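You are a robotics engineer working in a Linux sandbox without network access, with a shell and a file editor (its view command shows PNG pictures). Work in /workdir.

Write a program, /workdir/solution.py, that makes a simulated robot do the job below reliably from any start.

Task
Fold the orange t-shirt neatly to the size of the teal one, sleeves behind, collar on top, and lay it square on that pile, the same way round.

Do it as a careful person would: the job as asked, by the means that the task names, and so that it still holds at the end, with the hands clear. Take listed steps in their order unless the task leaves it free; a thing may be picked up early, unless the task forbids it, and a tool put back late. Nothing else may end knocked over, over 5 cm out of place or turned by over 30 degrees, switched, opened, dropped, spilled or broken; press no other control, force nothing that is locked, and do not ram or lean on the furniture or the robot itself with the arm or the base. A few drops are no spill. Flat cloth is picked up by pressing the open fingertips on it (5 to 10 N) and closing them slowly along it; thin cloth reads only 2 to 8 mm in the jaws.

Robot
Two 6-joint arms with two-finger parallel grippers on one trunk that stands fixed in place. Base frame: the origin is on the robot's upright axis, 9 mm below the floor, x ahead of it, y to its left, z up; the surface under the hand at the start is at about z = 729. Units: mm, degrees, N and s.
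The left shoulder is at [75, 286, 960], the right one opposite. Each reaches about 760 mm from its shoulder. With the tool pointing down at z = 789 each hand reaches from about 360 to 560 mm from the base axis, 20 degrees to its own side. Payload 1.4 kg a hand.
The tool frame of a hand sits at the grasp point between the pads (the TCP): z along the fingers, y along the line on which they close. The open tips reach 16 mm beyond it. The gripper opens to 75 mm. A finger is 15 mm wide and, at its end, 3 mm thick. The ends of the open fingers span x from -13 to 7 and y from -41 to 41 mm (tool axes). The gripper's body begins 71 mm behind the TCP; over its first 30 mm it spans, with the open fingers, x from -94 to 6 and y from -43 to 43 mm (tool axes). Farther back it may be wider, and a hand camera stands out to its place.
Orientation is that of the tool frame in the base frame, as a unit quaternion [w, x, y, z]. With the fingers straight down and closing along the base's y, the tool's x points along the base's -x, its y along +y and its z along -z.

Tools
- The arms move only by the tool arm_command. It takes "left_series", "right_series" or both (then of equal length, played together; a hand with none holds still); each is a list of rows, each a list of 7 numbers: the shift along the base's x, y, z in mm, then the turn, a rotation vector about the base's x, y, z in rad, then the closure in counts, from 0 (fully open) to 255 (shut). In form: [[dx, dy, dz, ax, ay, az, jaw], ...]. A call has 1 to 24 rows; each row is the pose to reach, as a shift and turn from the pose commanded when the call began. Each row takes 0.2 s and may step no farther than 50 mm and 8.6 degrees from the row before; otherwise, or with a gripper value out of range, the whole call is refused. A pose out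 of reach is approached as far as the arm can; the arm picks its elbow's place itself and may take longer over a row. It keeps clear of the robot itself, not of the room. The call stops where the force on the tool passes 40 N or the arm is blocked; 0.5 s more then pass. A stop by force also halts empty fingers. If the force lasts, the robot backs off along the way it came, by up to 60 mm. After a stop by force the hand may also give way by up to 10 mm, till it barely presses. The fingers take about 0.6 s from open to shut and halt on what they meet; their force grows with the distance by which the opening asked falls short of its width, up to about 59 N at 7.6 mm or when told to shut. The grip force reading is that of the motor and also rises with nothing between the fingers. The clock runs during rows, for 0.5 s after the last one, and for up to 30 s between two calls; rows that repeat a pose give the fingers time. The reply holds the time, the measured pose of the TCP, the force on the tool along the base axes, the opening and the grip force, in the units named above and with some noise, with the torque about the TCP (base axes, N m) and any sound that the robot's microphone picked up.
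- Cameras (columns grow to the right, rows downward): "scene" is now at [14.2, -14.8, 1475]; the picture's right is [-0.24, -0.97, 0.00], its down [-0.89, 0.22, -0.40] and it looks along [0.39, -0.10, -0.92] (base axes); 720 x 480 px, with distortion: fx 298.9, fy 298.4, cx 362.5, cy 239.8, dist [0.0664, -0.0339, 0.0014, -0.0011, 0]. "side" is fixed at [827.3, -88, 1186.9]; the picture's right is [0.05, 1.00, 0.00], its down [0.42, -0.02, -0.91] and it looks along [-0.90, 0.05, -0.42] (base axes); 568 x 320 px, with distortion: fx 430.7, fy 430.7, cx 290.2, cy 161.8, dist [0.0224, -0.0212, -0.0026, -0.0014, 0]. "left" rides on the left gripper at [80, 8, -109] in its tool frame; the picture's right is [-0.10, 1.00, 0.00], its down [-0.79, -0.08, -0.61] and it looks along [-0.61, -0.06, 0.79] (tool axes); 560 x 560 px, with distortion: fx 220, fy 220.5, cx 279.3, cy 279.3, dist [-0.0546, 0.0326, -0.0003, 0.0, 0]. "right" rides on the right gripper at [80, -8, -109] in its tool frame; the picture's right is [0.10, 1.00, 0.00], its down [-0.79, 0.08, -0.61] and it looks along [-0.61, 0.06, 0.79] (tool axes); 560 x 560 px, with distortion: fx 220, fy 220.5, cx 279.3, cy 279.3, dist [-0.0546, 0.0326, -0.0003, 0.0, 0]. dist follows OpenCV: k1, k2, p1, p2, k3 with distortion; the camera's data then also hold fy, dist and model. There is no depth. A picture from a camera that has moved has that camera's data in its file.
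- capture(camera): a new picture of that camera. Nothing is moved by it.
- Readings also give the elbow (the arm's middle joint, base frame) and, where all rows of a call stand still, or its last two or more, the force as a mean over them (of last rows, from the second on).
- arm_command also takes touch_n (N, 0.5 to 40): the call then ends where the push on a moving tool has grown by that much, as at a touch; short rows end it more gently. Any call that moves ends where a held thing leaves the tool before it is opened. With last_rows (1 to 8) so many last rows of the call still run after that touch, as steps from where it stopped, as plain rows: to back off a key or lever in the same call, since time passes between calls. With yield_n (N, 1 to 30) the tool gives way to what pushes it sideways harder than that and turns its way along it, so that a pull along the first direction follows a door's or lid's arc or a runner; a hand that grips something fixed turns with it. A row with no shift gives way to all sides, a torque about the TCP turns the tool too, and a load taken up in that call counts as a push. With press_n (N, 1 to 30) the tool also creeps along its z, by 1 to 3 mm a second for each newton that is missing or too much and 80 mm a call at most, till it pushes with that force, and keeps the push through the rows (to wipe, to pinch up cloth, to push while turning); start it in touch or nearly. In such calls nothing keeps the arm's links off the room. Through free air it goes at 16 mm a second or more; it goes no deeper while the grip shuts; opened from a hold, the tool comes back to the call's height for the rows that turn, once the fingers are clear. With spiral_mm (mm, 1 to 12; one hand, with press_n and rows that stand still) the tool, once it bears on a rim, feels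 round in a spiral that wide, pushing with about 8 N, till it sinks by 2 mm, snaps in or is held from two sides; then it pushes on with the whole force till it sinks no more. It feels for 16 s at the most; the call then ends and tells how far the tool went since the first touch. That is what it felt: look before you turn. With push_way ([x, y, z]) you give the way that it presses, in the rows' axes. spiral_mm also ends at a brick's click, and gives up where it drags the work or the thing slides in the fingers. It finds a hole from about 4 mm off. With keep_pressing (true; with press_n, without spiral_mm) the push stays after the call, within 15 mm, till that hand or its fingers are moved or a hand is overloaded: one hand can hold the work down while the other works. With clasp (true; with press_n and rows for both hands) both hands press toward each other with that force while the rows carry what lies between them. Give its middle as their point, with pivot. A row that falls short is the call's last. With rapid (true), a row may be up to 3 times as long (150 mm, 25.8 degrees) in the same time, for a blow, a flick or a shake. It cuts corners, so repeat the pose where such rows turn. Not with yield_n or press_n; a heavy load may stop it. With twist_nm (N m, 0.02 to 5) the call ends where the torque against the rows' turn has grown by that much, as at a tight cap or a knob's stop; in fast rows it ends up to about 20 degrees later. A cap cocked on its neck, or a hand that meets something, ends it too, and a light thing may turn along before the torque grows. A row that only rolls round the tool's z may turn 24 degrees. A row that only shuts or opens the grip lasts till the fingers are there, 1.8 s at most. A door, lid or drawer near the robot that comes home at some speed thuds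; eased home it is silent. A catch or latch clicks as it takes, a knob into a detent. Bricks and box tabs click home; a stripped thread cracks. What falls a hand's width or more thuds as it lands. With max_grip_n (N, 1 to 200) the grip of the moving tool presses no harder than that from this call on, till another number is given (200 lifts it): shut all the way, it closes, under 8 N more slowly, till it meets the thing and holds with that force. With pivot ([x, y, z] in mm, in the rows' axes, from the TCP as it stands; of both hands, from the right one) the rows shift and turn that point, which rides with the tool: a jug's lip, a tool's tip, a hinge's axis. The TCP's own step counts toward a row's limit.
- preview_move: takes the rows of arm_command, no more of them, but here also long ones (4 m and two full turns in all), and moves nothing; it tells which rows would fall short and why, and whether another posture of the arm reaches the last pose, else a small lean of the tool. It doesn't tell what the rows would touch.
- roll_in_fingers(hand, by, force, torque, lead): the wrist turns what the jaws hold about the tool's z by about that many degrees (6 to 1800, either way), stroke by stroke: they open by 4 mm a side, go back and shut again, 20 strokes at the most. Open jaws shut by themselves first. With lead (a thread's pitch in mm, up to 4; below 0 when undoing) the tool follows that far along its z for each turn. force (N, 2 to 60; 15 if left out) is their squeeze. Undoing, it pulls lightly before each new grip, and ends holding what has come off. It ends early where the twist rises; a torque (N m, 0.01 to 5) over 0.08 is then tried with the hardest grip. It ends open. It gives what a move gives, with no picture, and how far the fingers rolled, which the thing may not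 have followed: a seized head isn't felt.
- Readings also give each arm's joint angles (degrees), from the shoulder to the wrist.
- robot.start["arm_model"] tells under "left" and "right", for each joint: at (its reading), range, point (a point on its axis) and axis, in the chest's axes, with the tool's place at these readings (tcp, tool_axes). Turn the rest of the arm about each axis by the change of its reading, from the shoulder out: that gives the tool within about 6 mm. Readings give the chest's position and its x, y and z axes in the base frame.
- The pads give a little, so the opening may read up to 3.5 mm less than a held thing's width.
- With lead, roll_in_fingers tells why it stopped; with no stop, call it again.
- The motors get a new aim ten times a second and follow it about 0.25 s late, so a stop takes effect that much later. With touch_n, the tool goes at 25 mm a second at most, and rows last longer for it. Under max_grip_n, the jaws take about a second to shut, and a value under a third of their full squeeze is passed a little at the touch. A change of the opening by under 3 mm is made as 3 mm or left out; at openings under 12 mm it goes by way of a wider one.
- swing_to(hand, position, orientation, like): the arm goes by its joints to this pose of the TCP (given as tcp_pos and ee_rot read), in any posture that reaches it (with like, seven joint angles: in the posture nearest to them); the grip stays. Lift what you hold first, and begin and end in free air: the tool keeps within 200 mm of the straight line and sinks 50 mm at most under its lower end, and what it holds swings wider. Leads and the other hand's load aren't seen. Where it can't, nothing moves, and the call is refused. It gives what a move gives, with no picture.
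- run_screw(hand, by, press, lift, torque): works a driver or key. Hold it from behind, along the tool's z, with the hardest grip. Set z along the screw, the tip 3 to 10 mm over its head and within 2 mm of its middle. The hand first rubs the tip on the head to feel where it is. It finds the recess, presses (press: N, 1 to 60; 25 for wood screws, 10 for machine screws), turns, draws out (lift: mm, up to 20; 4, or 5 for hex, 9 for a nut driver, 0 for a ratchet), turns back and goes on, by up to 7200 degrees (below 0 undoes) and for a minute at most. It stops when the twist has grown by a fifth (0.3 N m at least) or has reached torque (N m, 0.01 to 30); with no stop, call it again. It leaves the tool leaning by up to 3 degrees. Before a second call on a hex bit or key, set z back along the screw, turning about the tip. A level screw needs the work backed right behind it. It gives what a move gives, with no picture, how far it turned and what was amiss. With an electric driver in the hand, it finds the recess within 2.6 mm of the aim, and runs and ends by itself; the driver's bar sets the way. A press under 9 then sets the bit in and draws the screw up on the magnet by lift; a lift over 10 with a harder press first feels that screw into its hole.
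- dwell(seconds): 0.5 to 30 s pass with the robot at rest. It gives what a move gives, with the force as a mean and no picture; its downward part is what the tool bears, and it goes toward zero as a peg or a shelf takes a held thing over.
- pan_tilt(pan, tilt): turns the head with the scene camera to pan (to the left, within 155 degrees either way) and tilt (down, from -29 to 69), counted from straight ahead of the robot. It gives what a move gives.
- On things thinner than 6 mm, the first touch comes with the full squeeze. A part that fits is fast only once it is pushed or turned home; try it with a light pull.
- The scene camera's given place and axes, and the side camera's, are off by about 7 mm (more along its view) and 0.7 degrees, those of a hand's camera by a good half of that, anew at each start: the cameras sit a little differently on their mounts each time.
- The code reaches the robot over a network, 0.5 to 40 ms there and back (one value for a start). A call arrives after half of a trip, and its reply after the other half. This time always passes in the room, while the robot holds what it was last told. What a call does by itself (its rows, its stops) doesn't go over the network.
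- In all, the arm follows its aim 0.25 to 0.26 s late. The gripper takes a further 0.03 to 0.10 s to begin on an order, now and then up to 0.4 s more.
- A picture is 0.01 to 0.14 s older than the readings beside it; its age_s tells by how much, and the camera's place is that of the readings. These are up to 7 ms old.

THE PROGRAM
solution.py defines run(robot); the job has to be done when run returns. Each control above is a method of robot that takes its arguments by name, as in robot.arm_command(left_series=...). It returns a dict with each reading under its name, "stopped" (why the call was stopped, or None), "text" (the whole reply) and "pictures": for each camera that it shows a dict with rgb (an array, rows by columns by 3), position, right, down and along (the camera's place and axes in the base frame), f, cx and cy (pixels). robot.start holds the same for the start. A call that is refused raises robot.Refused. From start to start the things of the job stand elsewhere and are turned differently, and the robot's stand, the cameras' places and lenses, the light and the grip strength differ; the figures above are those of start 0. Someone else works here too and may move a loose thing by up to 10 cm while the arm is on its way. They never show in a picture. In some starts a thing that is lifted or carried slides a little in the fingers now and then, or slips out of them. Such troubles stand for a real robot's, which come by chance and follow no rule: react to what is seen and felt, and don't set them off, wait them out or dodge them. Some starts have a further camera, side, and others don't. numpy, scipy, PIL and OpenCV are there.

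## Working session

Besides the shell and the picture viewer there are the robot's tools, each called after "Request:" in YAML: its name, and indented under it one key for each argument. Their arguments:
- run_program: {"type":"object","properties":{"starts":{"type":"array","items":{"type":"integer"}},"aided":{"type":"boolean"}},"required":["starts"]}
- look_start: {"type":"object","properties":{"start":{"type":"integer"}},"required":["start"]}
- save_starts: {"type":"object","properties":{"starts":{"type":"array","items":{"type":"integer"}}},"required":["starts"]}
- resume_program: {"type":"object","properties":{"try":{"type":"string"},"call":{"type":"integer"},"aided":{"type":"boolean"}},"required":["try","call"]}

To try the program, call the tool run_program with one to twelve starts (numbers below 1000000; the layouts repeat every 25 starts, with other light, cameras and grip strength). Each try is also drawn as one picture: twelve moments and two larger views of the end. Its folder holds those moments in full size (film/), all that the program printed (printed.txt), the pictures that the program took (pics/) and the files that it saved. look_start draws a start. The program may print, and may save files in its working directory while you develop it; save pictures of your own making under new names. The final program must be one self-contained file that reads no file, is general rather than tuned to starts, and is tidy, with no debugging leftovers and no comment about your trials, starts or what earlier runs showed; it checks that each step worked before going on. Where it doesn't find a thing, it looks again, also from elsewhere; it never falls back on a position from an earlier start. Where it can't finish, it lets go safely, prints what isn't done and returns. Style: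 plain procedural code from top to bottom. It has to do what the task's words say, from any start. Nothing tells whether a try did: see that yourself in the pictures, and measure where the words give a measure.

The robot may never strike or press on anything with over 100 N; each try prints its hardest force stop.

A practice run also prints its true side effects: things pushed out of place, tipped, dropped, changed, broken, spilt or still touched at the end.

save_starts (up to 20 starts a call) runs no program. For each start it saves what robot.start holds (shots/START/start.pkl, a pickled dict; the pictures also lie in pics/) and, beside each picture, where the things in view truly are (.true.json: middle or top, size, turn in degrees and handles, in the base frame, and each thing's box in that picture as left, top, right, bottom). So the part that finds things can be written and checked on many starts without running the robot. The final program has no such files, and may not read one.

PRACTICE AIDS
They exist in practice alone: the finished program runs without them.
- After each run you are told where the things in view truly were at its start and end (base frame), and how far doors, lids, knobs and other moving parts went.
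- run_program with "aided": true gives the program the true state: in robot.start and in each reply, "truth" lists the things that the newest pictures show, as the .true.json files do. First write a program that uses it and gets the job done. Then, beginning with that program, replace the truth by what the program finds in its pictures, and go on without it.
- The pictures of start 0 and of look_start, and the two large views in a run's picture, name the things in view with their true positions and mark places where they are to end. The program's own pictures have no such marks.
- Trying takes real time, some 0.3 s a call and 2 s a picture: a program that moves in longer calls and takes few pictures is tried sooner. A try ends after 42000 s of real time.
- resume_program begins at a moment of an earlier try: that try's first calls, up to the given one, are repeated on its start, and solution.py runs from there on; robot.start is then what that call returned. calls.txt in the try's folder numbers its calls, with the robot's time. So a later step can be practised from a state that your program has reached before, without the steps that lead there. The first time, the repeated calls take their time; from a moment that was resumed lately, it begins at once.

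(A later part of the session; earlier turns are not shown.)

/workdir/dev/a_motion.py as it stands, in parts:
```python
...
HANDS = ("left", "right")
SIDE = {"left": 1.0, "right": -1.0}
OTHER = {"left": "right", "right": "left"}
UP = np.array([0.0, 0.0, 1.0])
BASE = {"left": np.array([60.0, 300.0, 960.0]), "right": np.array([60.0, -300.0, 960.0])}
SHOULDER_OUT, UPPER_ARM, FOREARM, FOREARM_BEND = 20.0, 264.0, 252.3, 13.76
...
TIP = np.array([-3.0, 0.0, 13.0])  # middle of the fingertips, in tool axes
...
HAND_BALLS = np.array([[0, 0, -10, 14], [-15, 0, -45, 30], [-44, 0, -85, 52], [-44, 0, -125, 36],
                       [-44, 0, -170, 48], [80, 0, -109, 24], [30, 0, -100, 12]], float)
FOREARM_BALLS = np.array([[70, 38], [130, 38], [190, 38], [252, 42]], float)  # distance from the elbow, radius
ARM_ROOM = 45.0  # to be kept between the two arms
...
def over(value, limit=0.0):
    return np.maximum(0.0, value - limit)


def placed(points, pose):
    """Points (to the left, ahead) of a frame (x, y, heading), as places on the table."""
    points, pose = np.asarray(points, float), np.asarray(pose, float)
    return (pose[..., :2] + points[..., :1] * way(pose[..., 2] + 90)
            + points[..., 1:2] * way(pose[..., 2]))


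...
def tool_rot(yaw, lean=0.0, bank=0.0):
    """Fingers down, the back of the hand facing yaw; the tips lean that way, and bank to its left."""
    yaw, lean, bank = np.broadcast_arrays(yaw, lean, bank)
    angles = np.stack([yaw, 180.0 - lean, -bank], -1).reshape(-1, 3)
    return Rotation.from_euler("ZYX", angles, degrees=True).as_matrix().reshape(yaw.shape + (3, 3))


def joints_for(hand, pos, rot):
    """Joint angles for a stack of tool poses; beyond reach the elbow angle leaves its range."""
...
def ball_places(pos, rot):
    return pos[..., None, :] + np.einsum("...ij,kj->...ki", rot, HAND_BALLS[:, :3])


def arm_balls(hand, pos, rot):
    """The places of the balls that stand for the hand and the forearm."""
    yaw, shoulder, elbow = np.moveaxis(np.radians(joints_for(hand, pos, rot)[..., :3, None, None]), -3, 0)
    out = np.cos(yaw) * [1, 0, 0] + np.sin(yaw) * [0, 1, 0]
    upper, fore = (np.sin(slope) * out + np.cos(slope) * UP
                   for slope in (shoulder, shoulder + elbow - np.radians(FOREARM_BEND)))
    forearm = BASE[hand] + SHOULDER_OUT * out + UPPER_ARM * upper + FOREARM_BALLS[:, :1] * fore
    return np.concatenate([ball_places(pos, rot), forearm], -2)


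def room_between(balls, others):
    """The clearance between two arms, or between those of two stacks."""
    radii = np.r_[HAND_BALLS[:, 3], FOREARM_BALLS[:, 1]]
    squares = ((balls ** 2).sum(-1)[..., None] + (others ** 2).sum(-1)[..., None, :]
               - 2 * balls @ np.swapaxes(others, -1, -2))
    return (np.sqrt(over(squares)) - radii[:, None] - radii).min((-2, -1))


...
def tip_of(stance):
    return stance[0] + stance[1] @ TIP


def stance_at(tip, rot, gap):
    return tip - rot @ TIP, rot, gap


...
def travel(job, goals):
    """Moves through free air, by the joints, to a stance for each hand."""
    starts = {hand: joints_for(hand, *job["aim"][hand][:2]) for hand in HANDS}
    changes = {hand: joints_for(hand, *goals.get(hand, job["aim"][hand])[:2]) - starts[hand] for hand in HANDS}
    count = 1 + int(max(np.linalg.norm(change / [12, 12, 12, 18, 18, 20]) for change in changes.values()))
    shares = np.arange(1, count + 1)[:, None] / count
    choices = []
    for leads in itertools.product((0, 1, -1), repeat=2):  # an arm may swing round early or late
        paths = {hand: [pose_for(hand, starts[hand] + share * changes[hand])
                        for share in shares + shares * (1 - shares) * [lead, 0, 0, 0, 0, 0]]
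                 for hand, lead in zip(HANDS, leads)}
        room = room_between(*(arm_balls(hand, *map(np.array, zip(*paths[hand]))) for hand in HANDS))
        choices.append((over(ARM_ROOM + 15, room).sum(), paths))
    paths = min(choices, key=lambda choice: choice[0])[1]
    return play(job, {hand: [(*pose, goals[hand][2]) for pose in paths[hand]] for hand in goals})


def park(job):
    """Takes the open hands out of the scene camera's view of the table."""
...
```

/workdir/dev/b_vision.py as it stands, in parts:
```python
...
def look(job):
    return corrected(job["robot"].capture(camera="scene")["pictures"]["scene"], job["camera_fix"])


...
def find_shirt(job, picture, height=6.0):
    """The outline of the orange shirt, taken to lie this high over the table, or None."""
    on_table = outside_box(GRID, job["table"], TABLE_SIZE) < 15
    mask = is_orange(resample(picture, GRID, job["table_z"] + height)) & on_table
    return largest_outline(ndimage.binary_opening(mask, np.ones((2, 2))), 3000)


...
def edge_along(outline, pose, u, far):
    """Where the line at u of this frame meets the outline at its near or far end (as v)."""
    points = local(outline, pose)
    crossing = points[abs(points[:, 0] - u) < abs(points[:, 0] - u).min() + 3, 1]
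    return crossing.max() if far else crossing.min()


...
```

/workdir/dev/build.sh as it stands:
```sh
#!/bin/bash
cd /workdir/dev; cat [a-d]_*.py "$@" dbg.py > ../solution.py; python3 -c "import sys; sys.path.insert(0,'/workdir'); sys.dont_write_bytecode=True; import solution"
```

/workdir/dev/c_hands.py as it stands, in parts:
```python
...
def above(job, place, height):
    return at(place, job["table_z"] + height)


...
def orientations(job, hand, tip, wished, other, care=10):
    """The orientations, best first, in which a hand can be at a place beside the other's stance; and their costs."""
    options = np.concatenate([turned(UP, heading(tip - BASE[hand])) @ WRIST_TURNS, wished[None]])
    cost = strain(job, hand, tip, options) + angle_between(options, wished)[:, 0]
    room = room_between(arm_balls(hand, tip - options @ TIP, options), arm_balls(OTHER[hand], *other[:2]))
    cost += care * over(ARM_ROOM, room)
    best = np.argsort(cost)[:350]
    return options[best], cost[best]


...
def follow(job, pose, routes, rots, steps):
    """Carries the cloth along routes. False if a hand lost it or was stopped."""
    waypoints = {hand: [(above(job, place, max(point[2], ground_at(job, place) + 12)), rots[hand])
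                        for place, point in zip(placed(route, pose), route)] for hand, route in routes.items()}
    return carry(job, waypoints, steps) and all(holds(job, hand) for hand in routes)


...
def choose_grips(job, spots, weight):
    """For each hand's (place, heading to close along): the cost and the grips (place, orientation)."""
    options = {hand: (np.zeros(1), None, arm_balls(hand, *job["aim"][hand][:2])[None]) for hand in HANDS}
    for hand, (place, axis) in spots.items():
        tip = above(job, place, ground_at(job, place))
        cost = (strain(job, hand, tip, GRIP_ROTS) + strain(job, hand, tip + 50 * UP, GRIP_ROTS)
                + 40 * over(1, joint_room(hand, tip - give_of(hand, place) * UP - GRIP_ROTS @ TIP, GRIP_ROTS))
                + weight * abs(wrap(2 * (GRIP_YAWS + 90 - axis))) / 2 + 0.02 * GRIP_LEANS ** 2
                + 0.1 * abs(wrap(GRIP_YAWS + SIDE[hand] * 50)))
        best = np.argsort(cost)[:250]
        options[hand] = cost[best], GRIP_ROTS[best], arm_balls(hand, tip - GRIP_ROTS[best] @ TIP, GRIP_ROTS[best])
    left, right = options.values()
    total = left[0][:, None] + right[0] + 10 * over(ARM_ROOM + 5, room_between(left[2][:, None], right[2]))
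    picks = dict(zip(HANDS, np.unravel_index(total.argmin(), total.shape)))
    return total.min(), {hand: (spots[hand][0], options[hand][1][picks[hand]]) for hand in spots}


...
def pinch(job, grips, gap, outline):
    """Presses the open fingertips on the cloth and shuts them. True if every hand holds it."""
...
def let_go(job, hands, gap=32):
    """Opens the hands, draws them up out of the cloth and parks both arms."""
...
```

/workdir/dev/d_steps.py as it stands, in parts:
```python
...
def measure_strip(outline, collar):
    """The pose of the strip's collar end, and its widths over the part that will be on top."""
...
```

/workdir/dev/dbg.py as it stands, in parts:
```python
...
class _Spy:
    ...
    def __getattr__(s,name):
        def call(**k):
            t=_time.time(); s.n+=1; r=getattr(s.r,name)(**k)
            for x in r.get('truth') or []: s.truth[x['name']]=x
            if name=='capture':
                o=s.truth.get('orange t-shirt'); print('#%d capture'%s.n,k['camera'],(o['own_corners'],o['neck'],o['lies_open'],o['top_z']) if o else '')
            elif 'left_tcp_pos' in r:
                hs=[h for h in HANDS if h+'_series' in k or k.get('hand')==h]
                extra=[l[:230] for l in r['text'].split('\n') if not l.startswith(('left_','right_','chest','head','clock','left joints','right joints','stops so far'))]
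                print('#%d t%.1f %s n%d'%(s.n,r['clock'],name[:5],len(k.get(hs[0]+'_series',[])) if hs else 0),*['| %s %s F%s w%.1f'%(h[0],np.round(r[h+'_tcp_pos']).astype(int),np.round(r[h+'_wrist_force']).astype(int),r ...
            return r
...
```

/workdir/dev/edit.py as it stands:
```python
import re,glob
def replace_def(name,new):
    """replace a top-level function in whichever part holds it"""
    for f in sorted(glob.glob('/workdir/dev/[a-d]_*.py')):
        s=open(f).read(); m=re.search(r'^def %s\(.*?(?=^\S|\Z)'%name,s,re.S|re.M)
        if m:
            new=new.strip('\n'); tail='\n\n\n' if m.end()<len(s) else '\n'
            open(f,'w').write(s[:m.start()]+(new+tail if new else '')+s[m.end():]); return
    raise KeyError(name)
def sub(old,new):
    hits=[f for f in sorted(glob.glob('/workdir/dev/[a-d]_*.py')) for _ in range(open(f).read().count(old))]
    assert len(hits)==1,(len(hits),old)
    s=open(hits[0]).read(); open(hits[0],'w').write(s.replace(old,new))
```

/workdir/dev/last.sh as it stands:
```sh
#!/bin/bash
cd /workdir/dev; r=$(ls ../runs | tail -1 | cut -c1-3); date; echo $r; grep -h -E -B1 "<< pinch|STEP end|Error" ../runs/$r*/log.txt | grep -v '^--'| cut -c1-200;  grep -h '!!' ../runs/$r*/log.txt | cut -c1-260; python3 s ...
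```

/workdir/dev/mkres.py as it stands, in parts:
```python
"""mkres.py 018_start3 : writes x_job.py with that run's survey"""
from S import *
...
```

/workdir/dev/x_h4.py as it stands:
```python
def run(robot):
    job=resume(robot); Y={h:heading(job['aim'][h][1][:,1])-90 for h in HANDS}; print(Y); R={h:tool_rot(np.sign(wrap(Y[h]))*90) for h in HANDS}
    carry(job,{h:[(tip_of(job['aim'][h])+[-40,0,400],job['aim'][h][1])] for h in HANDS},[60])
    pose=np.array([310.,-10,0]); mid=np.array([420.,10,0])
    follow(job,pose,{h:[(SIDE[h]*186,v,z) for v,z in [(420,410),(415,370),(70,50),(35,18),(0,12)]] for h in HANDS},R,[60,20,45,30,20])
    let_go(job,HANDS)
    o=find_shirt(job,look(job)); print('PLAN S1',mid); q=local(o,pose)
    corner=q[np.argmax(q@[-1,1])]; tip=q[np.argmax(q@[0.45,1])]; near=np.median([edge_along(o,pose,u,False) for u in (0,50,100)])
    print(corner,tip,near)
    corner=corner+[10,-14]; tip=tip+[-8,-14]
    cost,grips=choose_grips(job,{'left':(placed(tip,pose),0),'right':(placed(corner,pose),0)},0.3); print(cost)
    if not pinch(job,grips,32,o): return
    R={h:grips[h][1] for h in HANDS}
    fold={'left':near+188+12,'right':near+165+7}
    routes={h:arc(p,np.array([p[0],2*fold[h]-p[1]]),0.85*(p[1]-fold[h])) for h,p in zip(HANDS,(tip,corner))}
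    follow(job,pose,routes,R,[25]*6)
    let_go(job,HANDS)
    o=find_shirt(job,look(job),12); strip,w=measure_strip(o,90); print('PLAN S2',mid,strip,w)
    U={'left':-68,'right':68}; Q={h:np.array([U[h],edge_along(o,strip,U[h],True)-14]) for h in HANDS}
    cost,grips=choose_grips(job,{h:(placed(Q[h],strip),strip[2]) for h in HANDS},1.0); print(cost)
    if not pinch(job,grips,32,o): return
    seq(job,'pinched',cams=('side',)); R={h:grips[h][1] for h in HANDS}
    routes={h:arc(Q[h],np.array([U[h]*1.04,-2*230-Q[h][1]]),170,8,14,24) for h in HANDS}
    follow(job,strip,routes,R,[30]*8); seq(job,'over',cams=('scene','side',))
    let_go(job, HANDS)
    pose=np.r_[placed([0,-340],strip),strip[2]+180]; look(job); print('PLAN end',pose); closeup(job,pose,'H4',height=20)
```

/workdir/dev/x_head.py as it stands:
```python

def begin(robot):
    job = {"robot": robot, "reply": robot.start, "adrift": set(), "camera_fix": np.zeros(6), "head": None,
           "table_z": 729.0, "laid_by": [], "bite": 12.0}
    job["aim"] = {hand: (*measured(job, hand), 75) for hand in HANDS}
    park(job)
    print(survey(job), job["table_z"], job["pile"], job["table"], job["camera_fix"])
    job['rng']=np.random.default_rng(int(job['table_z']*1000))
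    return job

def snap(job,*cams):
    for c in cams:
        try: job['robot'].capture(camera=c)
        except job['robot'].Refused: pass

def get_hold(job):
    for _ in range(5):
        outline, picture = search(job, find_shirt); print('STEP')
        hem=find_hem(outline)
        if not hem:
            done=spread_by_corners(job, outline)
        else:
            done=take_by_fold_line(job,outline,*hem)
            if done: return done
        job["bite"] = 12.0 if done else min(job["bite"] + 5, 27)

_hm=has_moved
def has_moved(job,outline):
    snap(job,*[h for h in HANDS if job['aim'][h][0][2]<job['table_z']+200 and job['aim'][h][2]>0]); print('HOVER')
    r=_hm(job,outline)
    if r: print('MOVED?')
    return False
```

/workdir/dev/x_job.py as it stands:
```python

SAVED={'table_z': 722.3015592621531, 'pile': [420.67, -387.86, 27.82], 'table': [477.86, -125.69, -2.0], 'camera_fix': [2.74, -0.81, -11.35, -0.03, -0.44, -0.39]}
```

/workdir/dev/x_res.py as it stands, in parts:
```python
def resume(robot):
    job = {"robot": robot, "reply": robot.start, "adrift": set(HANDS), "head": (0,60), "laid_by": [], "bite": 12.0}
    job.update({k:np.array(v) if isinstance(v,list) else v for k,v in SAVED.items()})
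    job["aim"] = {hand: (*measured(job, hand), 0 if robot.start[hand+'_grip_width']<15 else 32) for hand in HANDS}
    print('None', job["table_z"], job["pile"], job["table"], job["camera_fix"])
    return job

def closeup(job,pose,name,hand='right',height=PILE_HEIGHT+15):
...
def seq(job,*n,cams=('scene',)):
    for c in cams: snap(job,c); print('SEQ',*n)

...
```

Request:
run_program:
  starts: [0,2,3,4,6,10,12,14,20,22]
  aided: true

```text
start 0: the program ran to its end; ended at 539 s after 351 calls; force stops 0; side effects: none; picture: runs/027_start0/film.png
truly, at the start (base frame, mm): orange t-shirt middle [343.0, -12.0, 759.0], its own corners (two of the hem, then the upper outer ends) [[311.0, -31.0, 731.0], [359.0, -30.0, 731.0], [416.0, -67.0, 730.0], [294.0, 70.0, 730.0]], the middle of its top edge [391.0, 31.0, 730.0], 20% lying open; folded teal t-shirt middle [385.0, -482.0, 760.0], turned -90.0 degrees; folded blue t-shirt middle [383.0, -479.0, 739.0], turned -93.0 degrees
truly, at the end (base frame, mm): orange t-shirt middle [343.0, -12.0, 759.0], its own corners (two of the hem, then the upper outer ends) [[311.0, -31.0, 731.0], [359.0, -30.0, 731.0], [416.0, -67.0, 730.0], [294.0, 70.0, 730.0]], the middle of its top edge [391.0, 31.0, 730.0], 20% lying open; folded teal t-shirt middle [385.0, -482.0, 760.0], turned -90.0 degrees; folded blue t-shirt middle [383.0, -479.0, 739.0], turned -93.0 degrees

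start 2: the program ran to its end; ended at 526 s after 351 calls; force stops 0; side effects: none; picture: runs/027_start2/film.png
truly, at the start (base frame, mm): orange t-shirt middle [523.0, 119.0, 754.0], its own corners (two of the hem, then the upper outer ends) [[490.0, 136.0, 726.0], [515.0, 96.0, 726.0], [512.0, 28.0, 725.0], [569.0, 202.0, 725.0]], the middle of its top edge [585.0, 99.0, 726.0], 21% lying open; folded teal t-shirt middle [357.0, -204.0, 756.0], turned -132.0 degrees; folded blue t-shirt middle [355.0, -203.0, 734.0], turned -135.0 degrees
truly, at the end (base frame, mm): orange t-shirt middle [522.0, 122.0, 752.0], its own corners (two of the hem, then the upper outer ends) [[490.0, 137.0, 726.0], [515.0, 96.0, 726.0], [512.0, 28.0, 725.0], [569.0, 202.0, 725.0]], the middle of its top edge [585.0, 99.0, 726.0], 21% lying open; folded teal t-shirt middle [357.0, -204.0, 756.0], turned -132.0 degrees; folded blue t-shirt middle [355.0, -203.0, 734.0], turned -135.0 degrees

start 3: the program ran to its end; ended at 525 s after 351 calls; force stops 0; side effects: none; picture: runs/027_start3/film.png
truly, at the start (base frame, mm): orange t-shirt middle [358.0, -102.0, 753.0], its own corners (two of the hem, then the upper outer ends) [[323.0, -113.0, 724.0], [369.0, -123.0, 724.0], [417.0, -171.0, 724.0], [329.0, -11.0, 724.0]], the middle of its top edge [415.0, -70.0, 724.0], 21% lying open; folded teal t-shirt middle [417.0, -384.0, 754.0], turned -63.0 degrees; folded blue t-shirt middle [413.0, -386.0, 733.0], turned -66.0 degrees
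truly, at the end (base frame, mm): orange t-shirt middle [358.0, -102.0, 753.0], its own corners (two of the hem, then the upper outer ends) [[323.0, -113.0, 724.0], [369.0, -123.0, 724.0], [417.0, -171.0, 724.0], [329.0, -11.0, 724.0]], the middle of its top edge [415.0, -70.0, 724.0], 21% lying open; folded teal t-shirt middle [417.0, -384.0, 754.0], turned -63.0 degrees; folded blue t-shirt middle [413.0, -386.0, 733.0], turned -66.0 degrees

start 4: the program ran to its end; ended at 540 s after 351 calls; force stops 0; side effects: none; picture: runs/027_start4/film.png
truly, at the start (base frame, mm): orange t-shirt middle [403.0, -93.0, 752.0], its own corners (two of the hem, then the upper outer ends) [[369.0, -105.0, 723.0], [415.0, -114.0, 723.0], [464.0, -161.0, 723.0], [373.0, -3.0, 723.0]], the middle of its top edge [460.0, -60.0, 723.0], 21% lying open
truly, at the end (base frame, mm): orange t-shirt middle [403.0, -93.0, 752.0], its own corners (two of the hem, then the upper outer ends) [[369.0, -105.0, 723.0], [415.0, -114.0, 723.0], [464.0, -161.0, 723.0], [373.0, -3.0, 723.0]], the middle of its top edge [460.0, -60.0, 723.0], 21% lying open; folded teal t-shirt middle [494.0, -526.0, 753.0], turned -108.0 degrees; folded blue t-shirt middle [492.0, -520.0, 732.0], turned -110.0 degrees

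start 6: the program ran to its end; ended at 531 s after 351 calls; force stops 0; side effects: none; picture: runs/027_start6/film.png
truly, at the start (base frame, mm): orange t-shirt middle [559.0, 140.0, 751.0], its own corners (two of the hem, then the upper outer ends) [[527.0, 158.0, 723.0], [551.0, 117.0, 723.0], [547.0, 49.0, 722.0], [606.0, 223.0, 722.0]], the middle of its top edge [621.0, 119.0, 723.0], 21% lying open; folded teal t-shirt middle [365.0, -252.0, 752.0], turned -120.0 degrees; folded blue t-shirt middle [371.0, -245.0, 731.0], turned -123.0 degrees
truly, at the end (base frame, mm): orange t-shirt middle [559.0, 140.0, 751.0], its own corners (two of the hem, then the upper outer ends) [[527.0, 158.0, 723.0], [551.0, 117.0, 723.0], [547.0, 49.0, 722.0], [606.0, 223.0, 722.0]], the middle of its top edge [621.0, 119.0, 723.0], 21% lying open; folded teal t-shirt middle [365.0, -252.0, 752.0], turned -120.0 degrees; folded blue t-shirt middle [371.0, -245.0, 731.0], turned -123.0 degrees

start 10: the program ran to its end; ended at 543 s after 351 calls; force stops 0; side effects: none; picture: runs/027_start10/film.png
truly, at the start (base frame, mm): orange t-shirt middle [382.0, -192.0, 755.0], its own corners (two of the hem, then the upper outer ends) [[352.0, -170.0, 727.0], [371.0, -214.0, 727.0], [360.0, -281.0, 726.0], [439.0, -115.0, 726.0]], the middle of its top edge [441.0, -220.0, 727.0], 21% lying open; folded teal t-shirt middle [335.0, -465.0, 756.0], turned -145.0 degrees; folded blue t-shirt middle [335.0, -462.0, 735.0], turned -148.0 degrees
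truly, at the end (base frame, mm): orange t-shirt middle [382.0, -192.0, 755.0], its own corners (two of the hem, then the upper outer ends) [[352.0, -170.0, 727.0], [371.0, -214.0, 727.0], [360.0, -281.0, 726.0], [439.0, -115.0, 726.0]], the middle of its top edge [441.0, -220.0, 727.0], 21% lying open; folded teal t-shirt middle [335.0, -465.0, 756.0], turned -145.0 degrees; folded blue t-shirt middle [335.0, -462.0, 735.0], turned -148.0 degrees

start 12: the program ran to its end; ended at 541 s after 351 calls; force stops 0; side effects: none; picture: runs/027_start12/film.png
truly, at the start (base frame, mm): orange t-shirt middle [381.0, 243.0, 750.0], its own corners (two of the hem, then the upper outer ends) [[348.0, 226.0, 722.0], [395.0, 223.0, 722.0], [450.0, 182.0, 721.0], [339.0, 329.0, 721.0]], the middle of its top edge [433.0, 282.0, 722.0], 20% lying open; folded teal t-shirt middle [473.0, -75.0, 751.0], turned -112.0 degrees; folded blue t-shirt middle [472.0, -69.0, 730.0], turned -115.0 degrees
truly, at the end (base frame, mm): orange t-shirt middle [381.0, 243.0, 750.0], its own corners (two of the hem, then the upper outer ends) [[348.0, 226.0, 722.0], [395.0, 223.0, 722.0], [450.0, 182.0, 721.0], [339.0, 329.0, 721.0]], the middle of its top edge [433.0, 282.0, 722.0], 20% lying open; folded teal t-shirt middle [473.0, -75.0, 751.0], turned -112.0 degrees; folded blue t-shirt middle [472.0, -69.0, 730.0], turned -115.0 degrees

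start 14: the program ran to its end; ended at 538 s after 351 calls; force stops 0; side effects: none; picture: runs/027_start14/film.png
truly, at the start (base frame, mm): orange t-shirt middle [299.0, -94.0, 741.0], its own corners (two of the hem, then the upper outer ends) [[263.0, -103.0, 713.0], [309.0, -116.0, 713.0], [353.0, -168.0, 712.0], [276.0, -1.0, 712.0]], the middle of its top edge [358.0, -67.0, 713.0], 21% lying open; folded teal t-shirt middle [442.0, -596.0, 743.0], turned -65.0 degrees; folded blue t-shirt middle [439.0, -596.0, 721.0], turned -68.0 degrees
truly, at the end (base frame, mm): orange t-shirt middle [299.0, -94.0, 741.0], its own corners (two of the hem, then the upper outer ends) [[263.0, -103.0, 713.0], [309.0, -116.0, 713.0], [353.0, -168.0, 712.0], [276.0, -1.0, 712.0]], the middle of its top edge [358.0, -67.0, 713.0], 21% lying open; folded teal t-shirt middle [442.0, -596.0, 743.0], turned -65.0 degrees; folded blue t-shirt middle [439.0, -596.0, 721.0], turned -68.0 degrees

start 20: the program ran to its end; ended at 540 s after 351 calls; force stops 0; side effects: none; picture: runs/027_start20/film.png
truly, at the start (base frame, mm): orange t-shirt middle [311.0, 167.0, 743.0], its own corners (two of the hem, then the upper outer ends) [[299.0, 132.0, 714.0], [335.0, 162.0, 714.0], [403.0, 169.0, 714.0], [222.0, 201.0, 714.0]], the middle of its top edge [322.0, 231.0, 714.0], 21% lying open
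truly, at the end (base frame, mm): orange t-shirt middle [311.0, 167.0, 743.0], its own corners (two of the hem, then the upper outer ends) [[299.0, 132.0, 714.0], [335.0, 162.0, 714.0], [403.0, 169.0, 714.0], [222.0, 201.0, 714.0]], the middle of its top edge [322.0, 231.0, 714.0], 21% lying open; folded teal t-shirt middle [661.0, 78.0, 744.0], turned -55.0 degrees; folded blue t-shirt middle [657.0, 78.0, 722.0], turned -58.0 degrees

start 22: the program ran to its end; ended at 536 s after 351 calls; force stops 0; side effects: none; picture: runs/027_start22/film.png
truly, at the start (base frame, mm): orange t-shirt middle [414.0, -101.0, 751.0], its own corners (two of the hem, then the upper outer ends) [[377.0, -99.0, 722.0], [416.0, -125.0, 722.0], [442.0, -188.0, 722.0], [420.0, -6.0, 722.0]], the middle of its top edge [478.0, -93.0, 722.0], 21% lying open; folded teal t-shirt middle [489.0, -416.0, 752.0], turned -63.0 degrees; folded blue t-shirt middle [486.0, -417.0, 731.0], turned -65.0 degrees
truly, at the end (base frame, mm): orange t-shirt middle [434.0, -61.0, 748.0], its own corners (two of the hem, then the upper outer ends) [[388.0, -83.0, 722.0], [417.0, -119.0, 722.0], [442.0, -188.0, 722.0], [435.0, 4.0, 722.0]], the middle of its top edge [482.0, -90.0, 722.0], 22% lying open; folded teal t-shirt middle [489.0, -416.0, 752.0], turned -63.0 degrees; folded blue t-shirt middle [486.0, -417.0, 731.0], turned -65.0 degrees
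```

```bash
cd /workdir/dev; cat > g1.py <<'E'
from S import *
D=[x for f in glob.glob('/workdir/runs/027*/guard.pkl') for x in pickle.load(open(f,'rb'))]
hit=np.array(['meet the other' in x[6] for x in D]); print(len(D),hit.mean(),sum(bool(x[5]) for x in D))
M={h:(np.array([x[4][h][0] for x in D]),np.array([x[4][h][1] for x in D])) for h in HANDS}
B=[arm_balls(h,*M[h]) for h in HANDS]; room=room_between(*B)
if __name__=='__main__':
    print(np.percentile(room[hit],[0,5,25,50,75,95,100]),np.percentile(room[~hit],[0,50,100]))
    r=np.r_[HAND_BALLS[:,3],FOREARM_BALLS[:,1]]; d=np.linalg.norm(B[0][:,:,None]-B[1][:,None],axis=-1)-r[:,None]-r
    k=np.sort(np.array(np.unravel_index(d.reshape(len(d),-1).argmin(1),d.shape[1:])).T,1)
    for p in np.unique(k,axis=0):
        m=(k==p).all(1)
        if m.sum()>5: print(p,m.sum(),hit[m].mean().round(2),np.percentile(room[m],[5,50,95]))
E
python3 g1.py
```

```text
700 0.19 0
[-42.7 -25.6  -6.9   4.3  14.6  41.3 116.7] [-40.   38.7 210.4]
[0 0] 15 0.07 [-0.1 40.2 89.9]
[0 5] 7 0.0 [ 28.7  64.5 147.5]
[1 2] 22 0.18 [ 1.6 10.7 77.6]
[1 5] 36 0.06 [-20.7  35.2 109. ]
[2 2] 259 0.26 [-6.7 20.  85.8]
[2 4] 65 0.29 [-1.6 37.4 94.1]
[2 5] 194 0.09 [-25.9  30.7 110.4]
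[4 4] 9 0.56 [24.3 37.3 64.5]
[4 5] 20 0.55 [-18.5   3.   61.9]
[4 7] 13 0.23 [ 67.2 110.4 153.6]
[5 5] 15 0.13 [-23.7  80.8 137.7]
[ 7 10] 14 0.0 [ 50.1  84.8 157.1]
```

```bash
cd /workdir/dev; python3 - <<'E'
from g1 import *
import collections
print(collections.Counter(re.sub(r'[\d.]+','N',l)[:150] for x in D for l in x[6].split('\n') if not l.startswith(('left_','right_','chest','head','clock','left joints','right joints','stops so far'))).most_common(6))
r=np.r_[HAND_BALLS[:,3],FOREARM_BALLS[:,1]]; d=np.linalg.norm(B[0][:,:,None]-B[1][:,None],axis=-1)-r[:,None]-r
k=np.sort(np.array(np.unravel_index(d.reshape(len(d),-1).argmin(1),d.shape[1:])).T,1)
for p in np.unique(k[hit],axis=0):
    m=(k==p).all(1)&hit; print(p,np.sort(room[m]).round()[::max(1,m.sum()//12)])
exec(open('x_job.py').read()); job={k:np.array(v) for k,v in SAVED.items()}
grips={'left':(np.array([486,194.]),tool_rot(-40,-10)),'right':(np.array([350,206.]),tool_rot(0,40))}
hover = {hand: stance_at(above(job, place, 135), rot, 3) for hand, (place, rot) in grips.items()}
for hand, (place, rot) in grips.items():
    tip, other = tip_of(hover[hand]), hover.get(OTHER[hand]); hover[hand] = stance_at(tip, orientations(job, hand, tip, rot, other)[0][0], 3); print(hover[hand][0],joints_for(hand,*hover[hand][:2]))
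b=[arm_balls(h,*hover[h][:2]) for h in HANDS]; print((np.linalg.norm(b[0][:,None]-b[1],axis=-1)-r[:,None]-r).round())
E
sed -n '/^#2[0-9]/p' ../runs/026*/log.txt | cut -c1-110
```

```text
700 0.19 0
[('left hand out of reach, approached as far as the arm can: row N (row N: the arm would meet the other arm; short by N mm and N degrees)', 69), ('right hand out of reach, approached as far as the arm can: row N (row N: the arm would meet the other arm; short by N mm and N degrees)', 64), ("right hand out of reach, approached as far as the arm can: row N (row N: the arm would meet the robot's body; short by N mm and N degrees)", 9), ("left hand out of reach, approached as far as the arm can: row N (row N: the arm would meet the robot's body; short by N mm and N degrees)", 3), ('the left forearm leant on something, up to N N', 2), ('the right forearm leant on something, up to N N', 1)]
[0 0] [-2.]
[0 2] [3.]
[1 2] [ 3.  9. 12. 13.]
[1 5] [-6. -5.]
[2 2] [-17. -11.  -6.  -4.  -3.   2.   4.   5.   8.  11.  14.  17.  26.  42.]
[2 4] [-10.  -9.  -2.  -2.   1.   2.   8.   9.  10.  11.  12.  15.  16.  22.  23.  37.  37.  38.  46.]
[2 5] [-43. -37. -36. -30. -29. -28. -24. -21. -17. -13. -12.  -9.  -8.   7.  21.  41.  43.]
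[3 5] [-14.]
[4 4] [23. 26. 36. 38. 39.]
[4 5] [-21. -17. -17. -16. -15.  -8.  -7.  -5.   1.   5.  27.]
[4 7] [ 64.  88. 117.]
[5 5] [-33. -20.]
[484.8 200.7 868.8] [ -6.8  54.   53.1  76.1 -23.8  27.8]
[338.8 205.5 864.5] [ 68.8  63.3  39.6  55.2 -39.6  59.9]
[[126. 126. 126. 179. 210. 242. 215. 367. 328. 293. 262.]
 [131. 124. 114. 165. 194. 244. 212. 351. 309. 273. 239.]
 [148. 135. 115. 161. 186. 255. 221. 338. 295. 258. 223.]
 [185. 166. 139. 180. 201. 285. 249. 356. 311. 270. 231.]
 [201. 178. 143. 179. 195. 293. 256. 350. 303. 260. 217.]
 [114.  93.  69. 111. 134. 201. 168. 335. 283. 234. 184.]
 [143. 125. 104. 149. 173. 243. 208. 355. 306. 262. 218.]
 [196. 149.  85.  88.  73. 219. 185. 244. 186. 130.  71.]
 [206. 164. 105. 119. 115. 252. 215. 276. 222. 170. 117.]
 [228. 191. 140. 162. 164. 292. 254. 315. 264. 216. 169.]
 [257. 226. 181. 209. 215. 335. 296. 356. 308. 265. 222.]]
#20 capture scene ([[407.0, -198.0, 734.0], [372.0, -201.0, 740.0], [478.0, 128.0, 728.0], [480.0, 130.0, 736.
#21 t179.5 arm_c n14 | l [485 228 882] F[-2  0  0] w31.9 | r [364 177 875] F[-3 -8 -1] w32.2 !! left hand out 
#22 capture left ([[407.0, -198.0, 734.0], [372.0, -201.0, 740.0], [478.0, 128.0, 728.0], [480.0, 130.0, 736.0
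#23 capture right ([[407.0, -198.0, 734.0], [372.0, -201.0, 740.0], [478.0, 128.0, 728.0], [480.0, 130.0, 736.
#24 capture scene ([[407.0, -198.0, 734.0], [372.0, -201.0, 740.0], [478.0, 128.0, 728.0], [480.0, 130.0, 736.
#25 t180.9 arm_c n4 | l [485 223 810] F[-1  1  0] w31.9 | r [370 177 793] F[0 3 0] w32.2 !! left hand out of r
#26 t181.6 arm_c n1 | l [485 223 810] F[-1  0  1] w31.9 | r [370 177 793] F[0 0 1] w32.2
#27 t182.6 arm_c n4 | l [486 222 842] F[ 0 -1 -2] w31.9 | r [362 173 805] F[ 4 10 -1] w32.2 !! right hand out 
#28 t185.8 arm_c n13 | l [ 188  538 1001] F[2 3 3] w31.9 | r [ 188 -540 1004] F[ 2 -3  1] w32.2
#29 t186.5 swing n0 | l [188 539 997] F[2 2 2] w31.9
```

```bash
cd /workdir/dev; cat > g2.py <<'E'
from g1 import *
def frames(h,pos,rot):
    j=np.radians(joints_for(h,pos,rot)); out=np.c_[np.cos(j[:,0]),np.sin(j[:,0]),0*j[:,0]]
    dr=lambda s:np.sin(s)[:,None]*out+np.cos(s)[:,None]*UP
    el=BASE[h]+20*out+264*dr(j[:,1]); f=j[:,1]+j[:,2]-np.radians(13.76)
    return pos,rot,el,dr(j[:,1]),dr(f),dr(f-np.pi/2)
F=[frames(h,*M[h]) for h in HANDS]
H0=np.array([[0,-10,14],[-15,-45,30],[-44,-85,52],[-44,-125,36],[-44,-170,48],[80,-109,24]],float); H0[:,2]+=3
A0=np.array([[-150,0,50],[-75,0,50],[0,0,55],[70,30,50],[130,30,45],[190,15,45],[252,0,50]],float)
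def model(p):
    H=H0+p[:18].reshape(-1,3); A=A0+p[18:].reshape(-1,3); Bs=[]
    for pos,rot,el,up,fo,n in F:
        a=pos[:,None]+H[:,:1]*rot[:,None,:,0]+H[:,1:2]*rot[:,None,:,2]
        b=el[:,None]+np.minimum(A[:,:1],0)*up[:,None]+over(A[:,:1])*fo[:,None]+A[:,1:2]*n[:,None]; Bs.append(np.concatenate([a,b],1))
    r=np.r_[H[:,2],A[:,2]]; d=np.linalg.norm(Bs[0][:,:,None]-Bs[1][:,None],axis=-1)-r[:,None]-r
    return d.reshape(len(d),-1),H,A
def res(p):
    m=model(p)[0].min(1); return np.r_[np.where(hit,m,np.minimum(m,0)),p*.25]
f=least_squares(res,np.zeros(39),loss='soft_l1',f_scale=15); d,H,A=model(f.x); m=d.min(1); print(H,A,np.percentile(m[hit],[0,5,25,50,75,90,95,100]),np.percentile(m[~hit],[0,1,5]))
for i in np.flatnonzero(hit&(m>22)): print(m[i].round(),divmod(d[i].argmin(),13),[joints_for(h,M[h][0][i],M[h][1][i]).round() for h in HANDS],re.findall('short by .{8}',D[i][6]))
for i,x in enumerate(D):
    if 'leant' in x[6]: print(m[i],re.findall('the \w+ forearm.*',x[6]),M['left'][0][i],M['right'][0][i])
E
python3 g2.py
```

```text
700 0.19 0
[[   2.1  -13.4   15.2]
 [ -11.8  -44.3   31.2]
 [ -48.9  -74.    42.9]
 [ -44.  -125.    39. ]
 [ -43.4 -165.9   67.1]
 [  82.2 -116.9   -4.5]] [[-150.    -0.    50. ]
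 [ -68.5   -2.6   70.2]
 [   0.     0.    55. ]
 [  70.    30.    50. ]
 [ 130.    30.    45. ]
 [ 190.    15.    45. ]
 [ 252.     0.    50. ]] [-25.5 -12.4  -5.    0.3   6.5  12.6  16.3  45.1] [-25.1  -7.4   0.2]
37.0 (np.int64(4), np.int64(5)) [array([-35.,  34.,  93.,  62.,  16.,  16.]), array([24., 61., 47., 54., 31., 59.])] ['short by 12.0 mm ']
31.0 (np.int64(4), np.int64(4)) [array([-31.,  44.,  75.,  66.,  21.,  51.]), array([ 27.,  57.,  46.,  65.,  19., -13.])] ['short by 26.0 mm ']
45.0 (np.int64(4), np.int64(2)) [array([-39.,  53.,  63.,  60.,  23.,  68.]), array([  15.,   42.,   77.,   41.,   33., -109.])] ['short by 20.0 mm ']
2.1119015709386133 ['the right forearm leant on something, up to 5 N'] [527.   58.9 860. ] [ 570.8 -180.   863.2]
-3.101732749049063 ['the left forearm leant on something, up to 9 N'] [511.1   3.5 881.3] [ 456.1 -158.5  873.5]
45.1112348129068 ['the left forearm leant on something, up to 8 N'] [494.9  79.4 857.4] [ 560.3 -111.6  866.2]/workdir/dev/g2.py:22: SyntaxWarning: invalid escape sequence '\w'
  if 'leant' in x[6]: print(m[i],re.findall('the \w+ forearm.*',x[6]),M['left'][0][i],M['right'][0][i])
```

```bash
cd /workdir/dev; python3 - <<'E'
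from edit import *
import re
s=open('a_motion.py').read()
s=re.sub(r"FOREARM_BALLS = .*\nARM_ROOM.*\n","""ARM_BALLS = np.array([[-140], [-70], [0], [70], [130], [190], [252]], float)  # their distances from the elbow
# Round each ball of hand and arm, the room that the other arm's balls must keep out of.
GUARD_RADII = np.array([28, 44, 62, 52, 84, 24, 12, 62, 80, 76, 72, 64, 58, 64], float)
""",s); s=s.replace("over(ARM_ROOM + 15, room)","over(15, room)"); open('a_motion.py','w').write(s)
sub('''    forearm = BASE[hand] + SHOULDER_OUT * out + UPPER_ARM * upper + FOREARM_BALLS[:, :1] * fore
    return np.concatenate([ball_places(pos, rot), forearm], -2)''','''    arm = BASE[hand] + SHOULDER_OUT * out + (UPPER_ARM - over(-ARM_BALLS)) * upper + over(ARM_BALLS) * fore
    return np.concatenate([ball_places(pos, rot), arm], -2)''')
sub("the hand and the forearm","the hand and the arm")
sub("    radii = np.r_[HAND_BALLS[:, 3], FOREARM_BALLS[:, 1]]\n","")
sub("- radii[:, None] - radii).min((-2, -1))","- GUARD_RADII[:, None] - GUARD_RADII).min((-2, -1))")
sub("over(ARM_ROOM, room)","over(-room)"); sub("over(ARM_ROOM + 5, room","over(5, room")
s=open('x_h4.py').read()
s=s.replace("""    follow(job,pose,{h:[(SIDE[h]*186,v,z) for v,z in [(420,410),(415,370),(70,50),(35,18),(0,12)]] for h in HANDS},R,[60,20,45,30,20])
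""","""    follow(job,pose,{h:[(SIDE[h]*186,420,405)] for h in HANDS},R,[50]); seq(job,'hang')
    follow(job,pose,{h:[(SIDE[h]*186,v,z) for v,z in [(70,50),(35,18),(0,12)]] for h in HANDS},R,[65,30,20])
""")
open('x_h4.py','w').write(s)
E
./build.sh x_head.py x_job.py x_res.py x_h4.py
```

```text
(no output)
```

Request:
resume_program:
  try: "018_start3"
  call: 114
  aided: true

```text
start 3: the program ran to its end; ended at 206 s after 32 calls; force stops 0; side effects: none; picture: runs/028_start3/film.png
truly, at the start (base frame, mm): orange t-shirt middle [358.0, -102.0, 753.0], its own corners (two of the hem, then the upper outer ends) [[323.0, -113.0, 724.0], [369.0, -123.0, 724.0], [417.0, -171.0, 724.0], [329.0, -11.0, 724.0]], the middle of its top edge [415.0, -70.0, 724.0], 21% lying open; folded teal t-shirt middle [417.0, -384.0, 754.0], turned -63.0 degrees; folded blue t-shirt middle [413.0, -386.0, 733.0], turned -66.0 degrees
truly, at the end (base frame, mm): orange t-shirt middle [408.0, 37.0, 730.0], its own corners (two of the hem, then the upper outer ends) [[390.0, -178.0, 733.0], [362.0, -175.0, 740.0], [481.0, 140.0, 735.0], [378.0, 141.0, 748.0]], the middle of its top edge [410.0, 221.0, 724.0], 47% lying open; folded teal t-shirt middle [417.0, -384.0, 754.0], turned -63.0 degrees; folded blue t-shirt middle [413.0, -386.0, 733.0], turned -66.0 degrees
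```

```bash
/workdir/dev/last.sh "" 4; grep -B1 -E "PLAN|hang" /workdir/runs/028*/log.txt | cut -c1-200
```

```text
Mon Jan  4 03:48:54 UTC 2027
028
#17 t167.5 arm_c n1 | l [638 110 741] F[-7  2  7] w2.2 | r [ 550 -187  741] F[-5 -1  8] w2.2
<< pinch l [626. 112.] yaw-55 lean30 r [ 546. -186.] yaw90 lean0 True
#32 t205.6 arm_c n14 | l [188 540 995] F[2 3 2] w31.9 | r [ 188 -541  996] F[2 0 1] w32.5
<< pinch l [487. 196.] yaw-5 lean15 r [351. 202.] yaw-180 lean-30 False
#5 t155.1 arm_c n1 | l [309 174 743] F[-1  0  1] w32.5 | r [ 327 -192  747] F[ 0 -1  0] w31.6 !! right hand out of reach, approached as far as the arm can: row 1 (row 1: the arm can't take that pose from this posture; short by 0.0 mm and 4.0 degrees)
#3 capture scene ([[769.0, -199.0, 871.0], [753.0, -197.0, 1073.0], [764.0, 142.0, 974.0], [749.0, 128.0, 781.0]], [735.0, 214.0, 1018.0], 0.18, 1120.0)
SEQ hang
--
#10 capture scene ([[549.0, -196.0, 724.0], [374.0, -195.0, 740.0], [460.0, 136.0, 730.0], [626.0, 132.0, 728.0]], [389.0, 216.0, 724.0], 0.74, 745.0)
PLAN S1 [420.  10.   0.]
--
#22 capture scene ([[405.0, -197.0, 733.0], [377.0, -197.0, 740.0], [477.0, 128.0, 739.0], [380.0, 134.0, 748.0]], [417.0, 214.0, 724.0], 0.47, 753.0)
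PLAN S2 [420.  10.   0.] [420.94 229.43  85.95] [172.98 170.99 170.   170.99 174.84 174.98 174.7  174.55]
```

View /workdir/tmp/m.png

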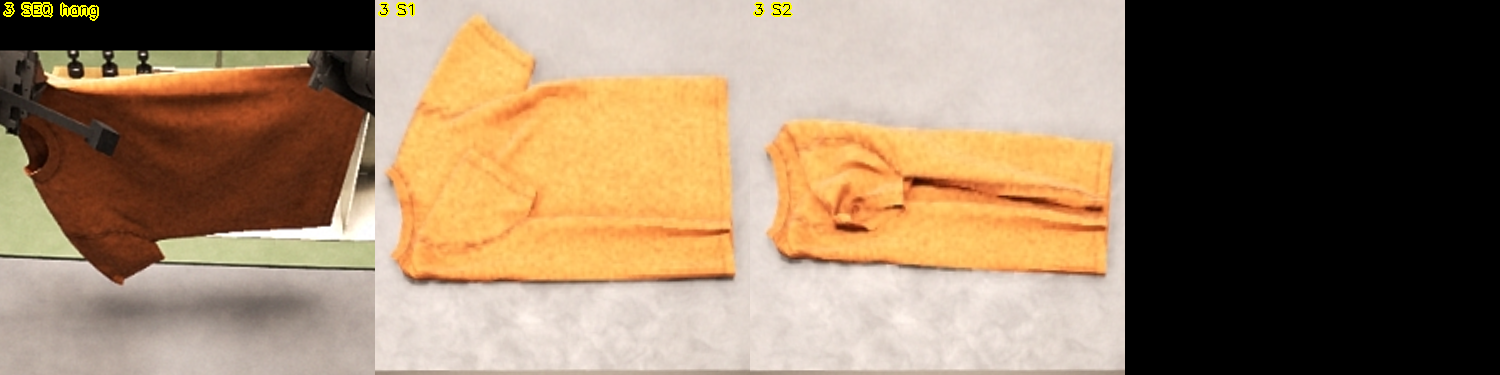

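```bash
cd /workdir/dev; sed -n '/^#2[3-9]\|^#3/p' ../runs/028*/log.txt | grep -v capture| cut -c1-150; python3 - <<'E'
from S import *
exec(open('x_job.py').read()); job={k:np.array(v) for k,v in SAVED.items()}
for h,p,R in [('left',[487,196.],tool_rot(-5,15)),('right',[351,202.],tool_rot(180,-30))]:
    for z in (135,50,0,-30): print(h,joints_for(h,above(job,np.array(p),z)-R@TIP,R))
E
```

```text
#23 t185.8 arm_c n15 | l [480 204 870] F[0 0 3] w32.2 | r [340 203 873] F[ -4 -11  -1] w32.2
#27 t187.7 arm_c n5 | l [482 196 763] F[-1  1  2] w32.2 | r [345 202 764] F[ -3 -11   3] w32.2
#28 t189.2 arm_c n5 | l [488 194 742] F[-6  2 10] w32.2 | r [358 214 751] F[-3 -7  9] w32.2
#29 t194.7 arm_c n1 | l [493 190 742] F[-4  2  8] w0.0 | r [360 216 751] F[-1 -3  8] w5.6
#30 t200.2 arm_c n1 | l [495 193 742] F[-4  2  8] w31.9 | r [361 220 752] F[-1 -1  7] w32.5
#31 t202.2 arm_c n6 | l [468 198 895] F[-4  0 -2] w31.9 | r [330 197 900] F[1 7 0] w32.5
#32 t205.6 arm_c n14 | l [188 540 995] F[2 3 2] w31.9 | r [ 188 -541  996] F[2 0 1] w32.5
left [-13.8  34.6  84.   46.6   2.3  -8.5]
left [-13.8  42.   92.4  30.8   2.3  -8.5]
left [-13.8  48.3  94.2  22.6   2.3  -8.5]
left [-13.8  52.6  94.3  18.2   2.3  -8.5]
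right [  71.7   67.1   36.2   66.5  -28.3 -110.9]
right [  71.7   71.9   46.1   51.7  -28.3 -110.9]
right [  71.7   77.9   45.7   46.2  -28.3 -110.9]
right [  71.7   82.4   43.4   43.9  -28.3 -110.9]
```

```bash
cd /workdir/dev; sed -n 134,138p ../runs/028_start3/calls.txt; cat > x_t.py <<'E'

def run(robot):
    job=resume(robot); park(job)
    o=find_shirt(job,look(job),12); strip,w=measure_strip(o,90)
    U={'left':-62,'right':62}; Q={h:np.array([U[h],edge_along(o,strip,U[h],True)-20]) for h in HANDS}
    grips={'left':(placed(Q['left'],strip),tool_rot(-20,-10)),'right':(placed(Q['right'],strip),tool_rot(180,-25))}
    if not pinch(job,grips,34,o): return
    seq(job,'pinched',cams=('side',)); R={h:grips[h][1] for h in HANDS}
    for leg in ([(-50,60),(-75,140),(-130,195)],[(-200,180),(-290,110),(-345,45),(-358,26)]):
        follow(job,strip,{h:[(U[h]*1.06,v,z) for v,z in leg] for h in HANDS},R,[30]*len(leg)); seq(job,leg[-1],cams=('side',))
    let_go(job, HANDS)
    pose=np.r_[placed([0,-290],strip),strip[2]+180]; look(job); print('PLAN end',pose); closeup(job,pose,'H4',height=20)
E
./build.sh x_head.py x_job.py x_res.py x_t.py
```

```text
134 179.5 s arm_command
135 181.8 s arm_command
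136 181.8 s capture
137 185.8 s arm_command
138 185.8 s capture
```

Request:
resume_program:
  try: "028_start3"
  call: 136
  aided: true

```text
start 3: the program ran to its end; ended at 214 s after 23 calls; force stops 0; side effects: none; picture: runs/029_start3/film.png
truly, at the start (base frame, mm): orange t-shirt middle [358.0, -102.0, 753.0], its own corners (two of the hem, then the upper outer ends) [[323.0, -113.0, 724.0], [369.0, -123.0, 724.0], [417.0, -171.0, 724.0], [329.0, -11.0, 724.0]], the middle of its top edge [415.0, -70.0, 724.0], 21% lying open; folded teal t-shirt middle [417.0, -384.0, 754.0], turned -63.0 degrees; folded blue t-shirt middle [413.0, -386.0, 733.0], turned -66.0 degrees
truly, at the end (base frame, mm): orange t-shirt middle [407.0, -63.0, 736.0], its own corners (two of the hem, then the upper outer ends) [[404.0, -171.0, 734.0], [378.0, -170.0, 740.0], [465.0, -79.0, 739.0], [377.0, -83.0, 731.0]], the middle of its top edge [398.0, -120.0, 763.0], 25% lying open; folded teal t-shirt middle [417.0, -384.0, 754.0], turned -63.0 degrees; folded blue t-shirt middle [413.0, -386.0, 733.0], turned -66.0 degrees
```

```bash
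/workdir/dev/last.sh "" 5; grep -B1 -E "PLAN|hang" /workdir/runs/029*/log.txt | cut -c1-200
```

```text
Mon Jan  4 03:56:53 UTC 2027
029
#11 t197.3 arm_c n1 | l [482 191 742] F[ 4 -2  7] w1.9 | r [368 216 752] F[-2 -2  8] w4.3
<< pinch l [481. 194.] yaw-20 lean-10 r [357. 202.] yaw-180 lean-25 True
#20 capture scene ([[404.0, -171.0, 734.0], [378.0, -170.0, 740.0], [465.0, -79.0, 739.0], [377.0, -83.0, 731.0]], [398.0, -120.0, 763.0], 0.25, 779.0)
PLAN end [400.35 -59.72 265.83]
```

View /workdir/tmp/m.png

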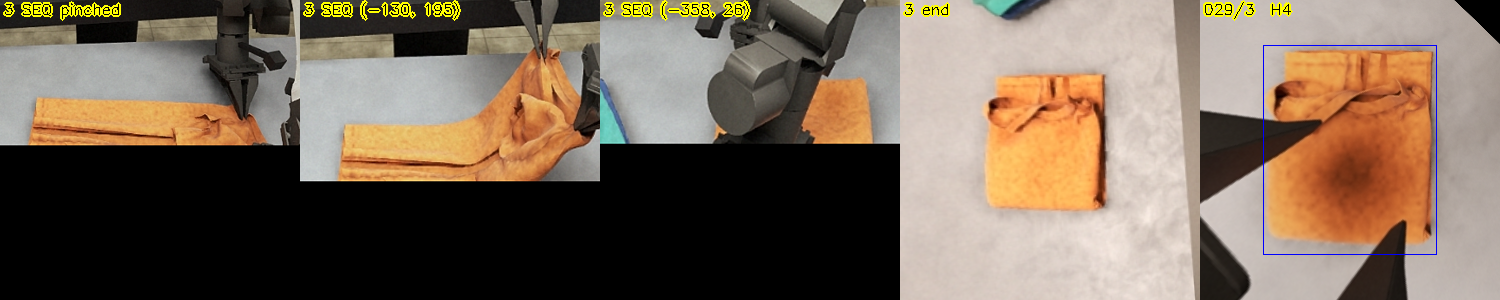

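```bash
cd /workdir/dev; python3 seq.py 029 PLAN,CLOSE 3; grep -A3 "SEQ (-358" ../runs/029*/log.txt | cut -c1-150;  grep -B2 "SEQ (" ../runs/029*/log.txt | cut -c1-170
```

```text
SEQ (-358, 26)
#17 t204.3 arm_c n1 | l [ 456 -128  761] F[ 2 -3  0] w31.6 | r [ 331 -120  766] F[1 0 2] w31.9
#18 t206.0 arm_c n5 | l [ 445 -115  893] F[-4  4 -1] w31.9 | r [ 313 -127  900] F[ 0 -1 -3] w31.9
#19 t209.0 arm_c n12 | l [188 541 995] F[0 1 0] w31.9 | r [ 185 -539  996] F[ 0  1 -1] w31.9
#13 t200.2 arm_c n10 | l [470 102 930] F[-6  4 -1] w1.9 | r [341 104 925] F[1 6 0] w4.0
#14 capture side ([[396.0, -175.0, 733.0], [367.0, -174.0, 740.0], [472.0, 76.0, 860.0], [384.0, 66.0, 858.0]], [400.0, 123.0, 904.0], 0.35, 922.0)
SEQ (-130, 195)
#15 t203.4 arm_c n11 | l [ 457 -129  764] F[ 5 -5  0] w1.9 | r [ 331 -119  767] F[0 1 2] w4.0
#16 capture side ([[397.0, -175.0, 734.0], [371.0, -175.0, 740.0], [460.0, -86.0, 739.0], [371.0, -87.0, 730.0]], [393.0, -106.0, 754.0], 0.25, 768.0)
SEQ (-358, 26)
```

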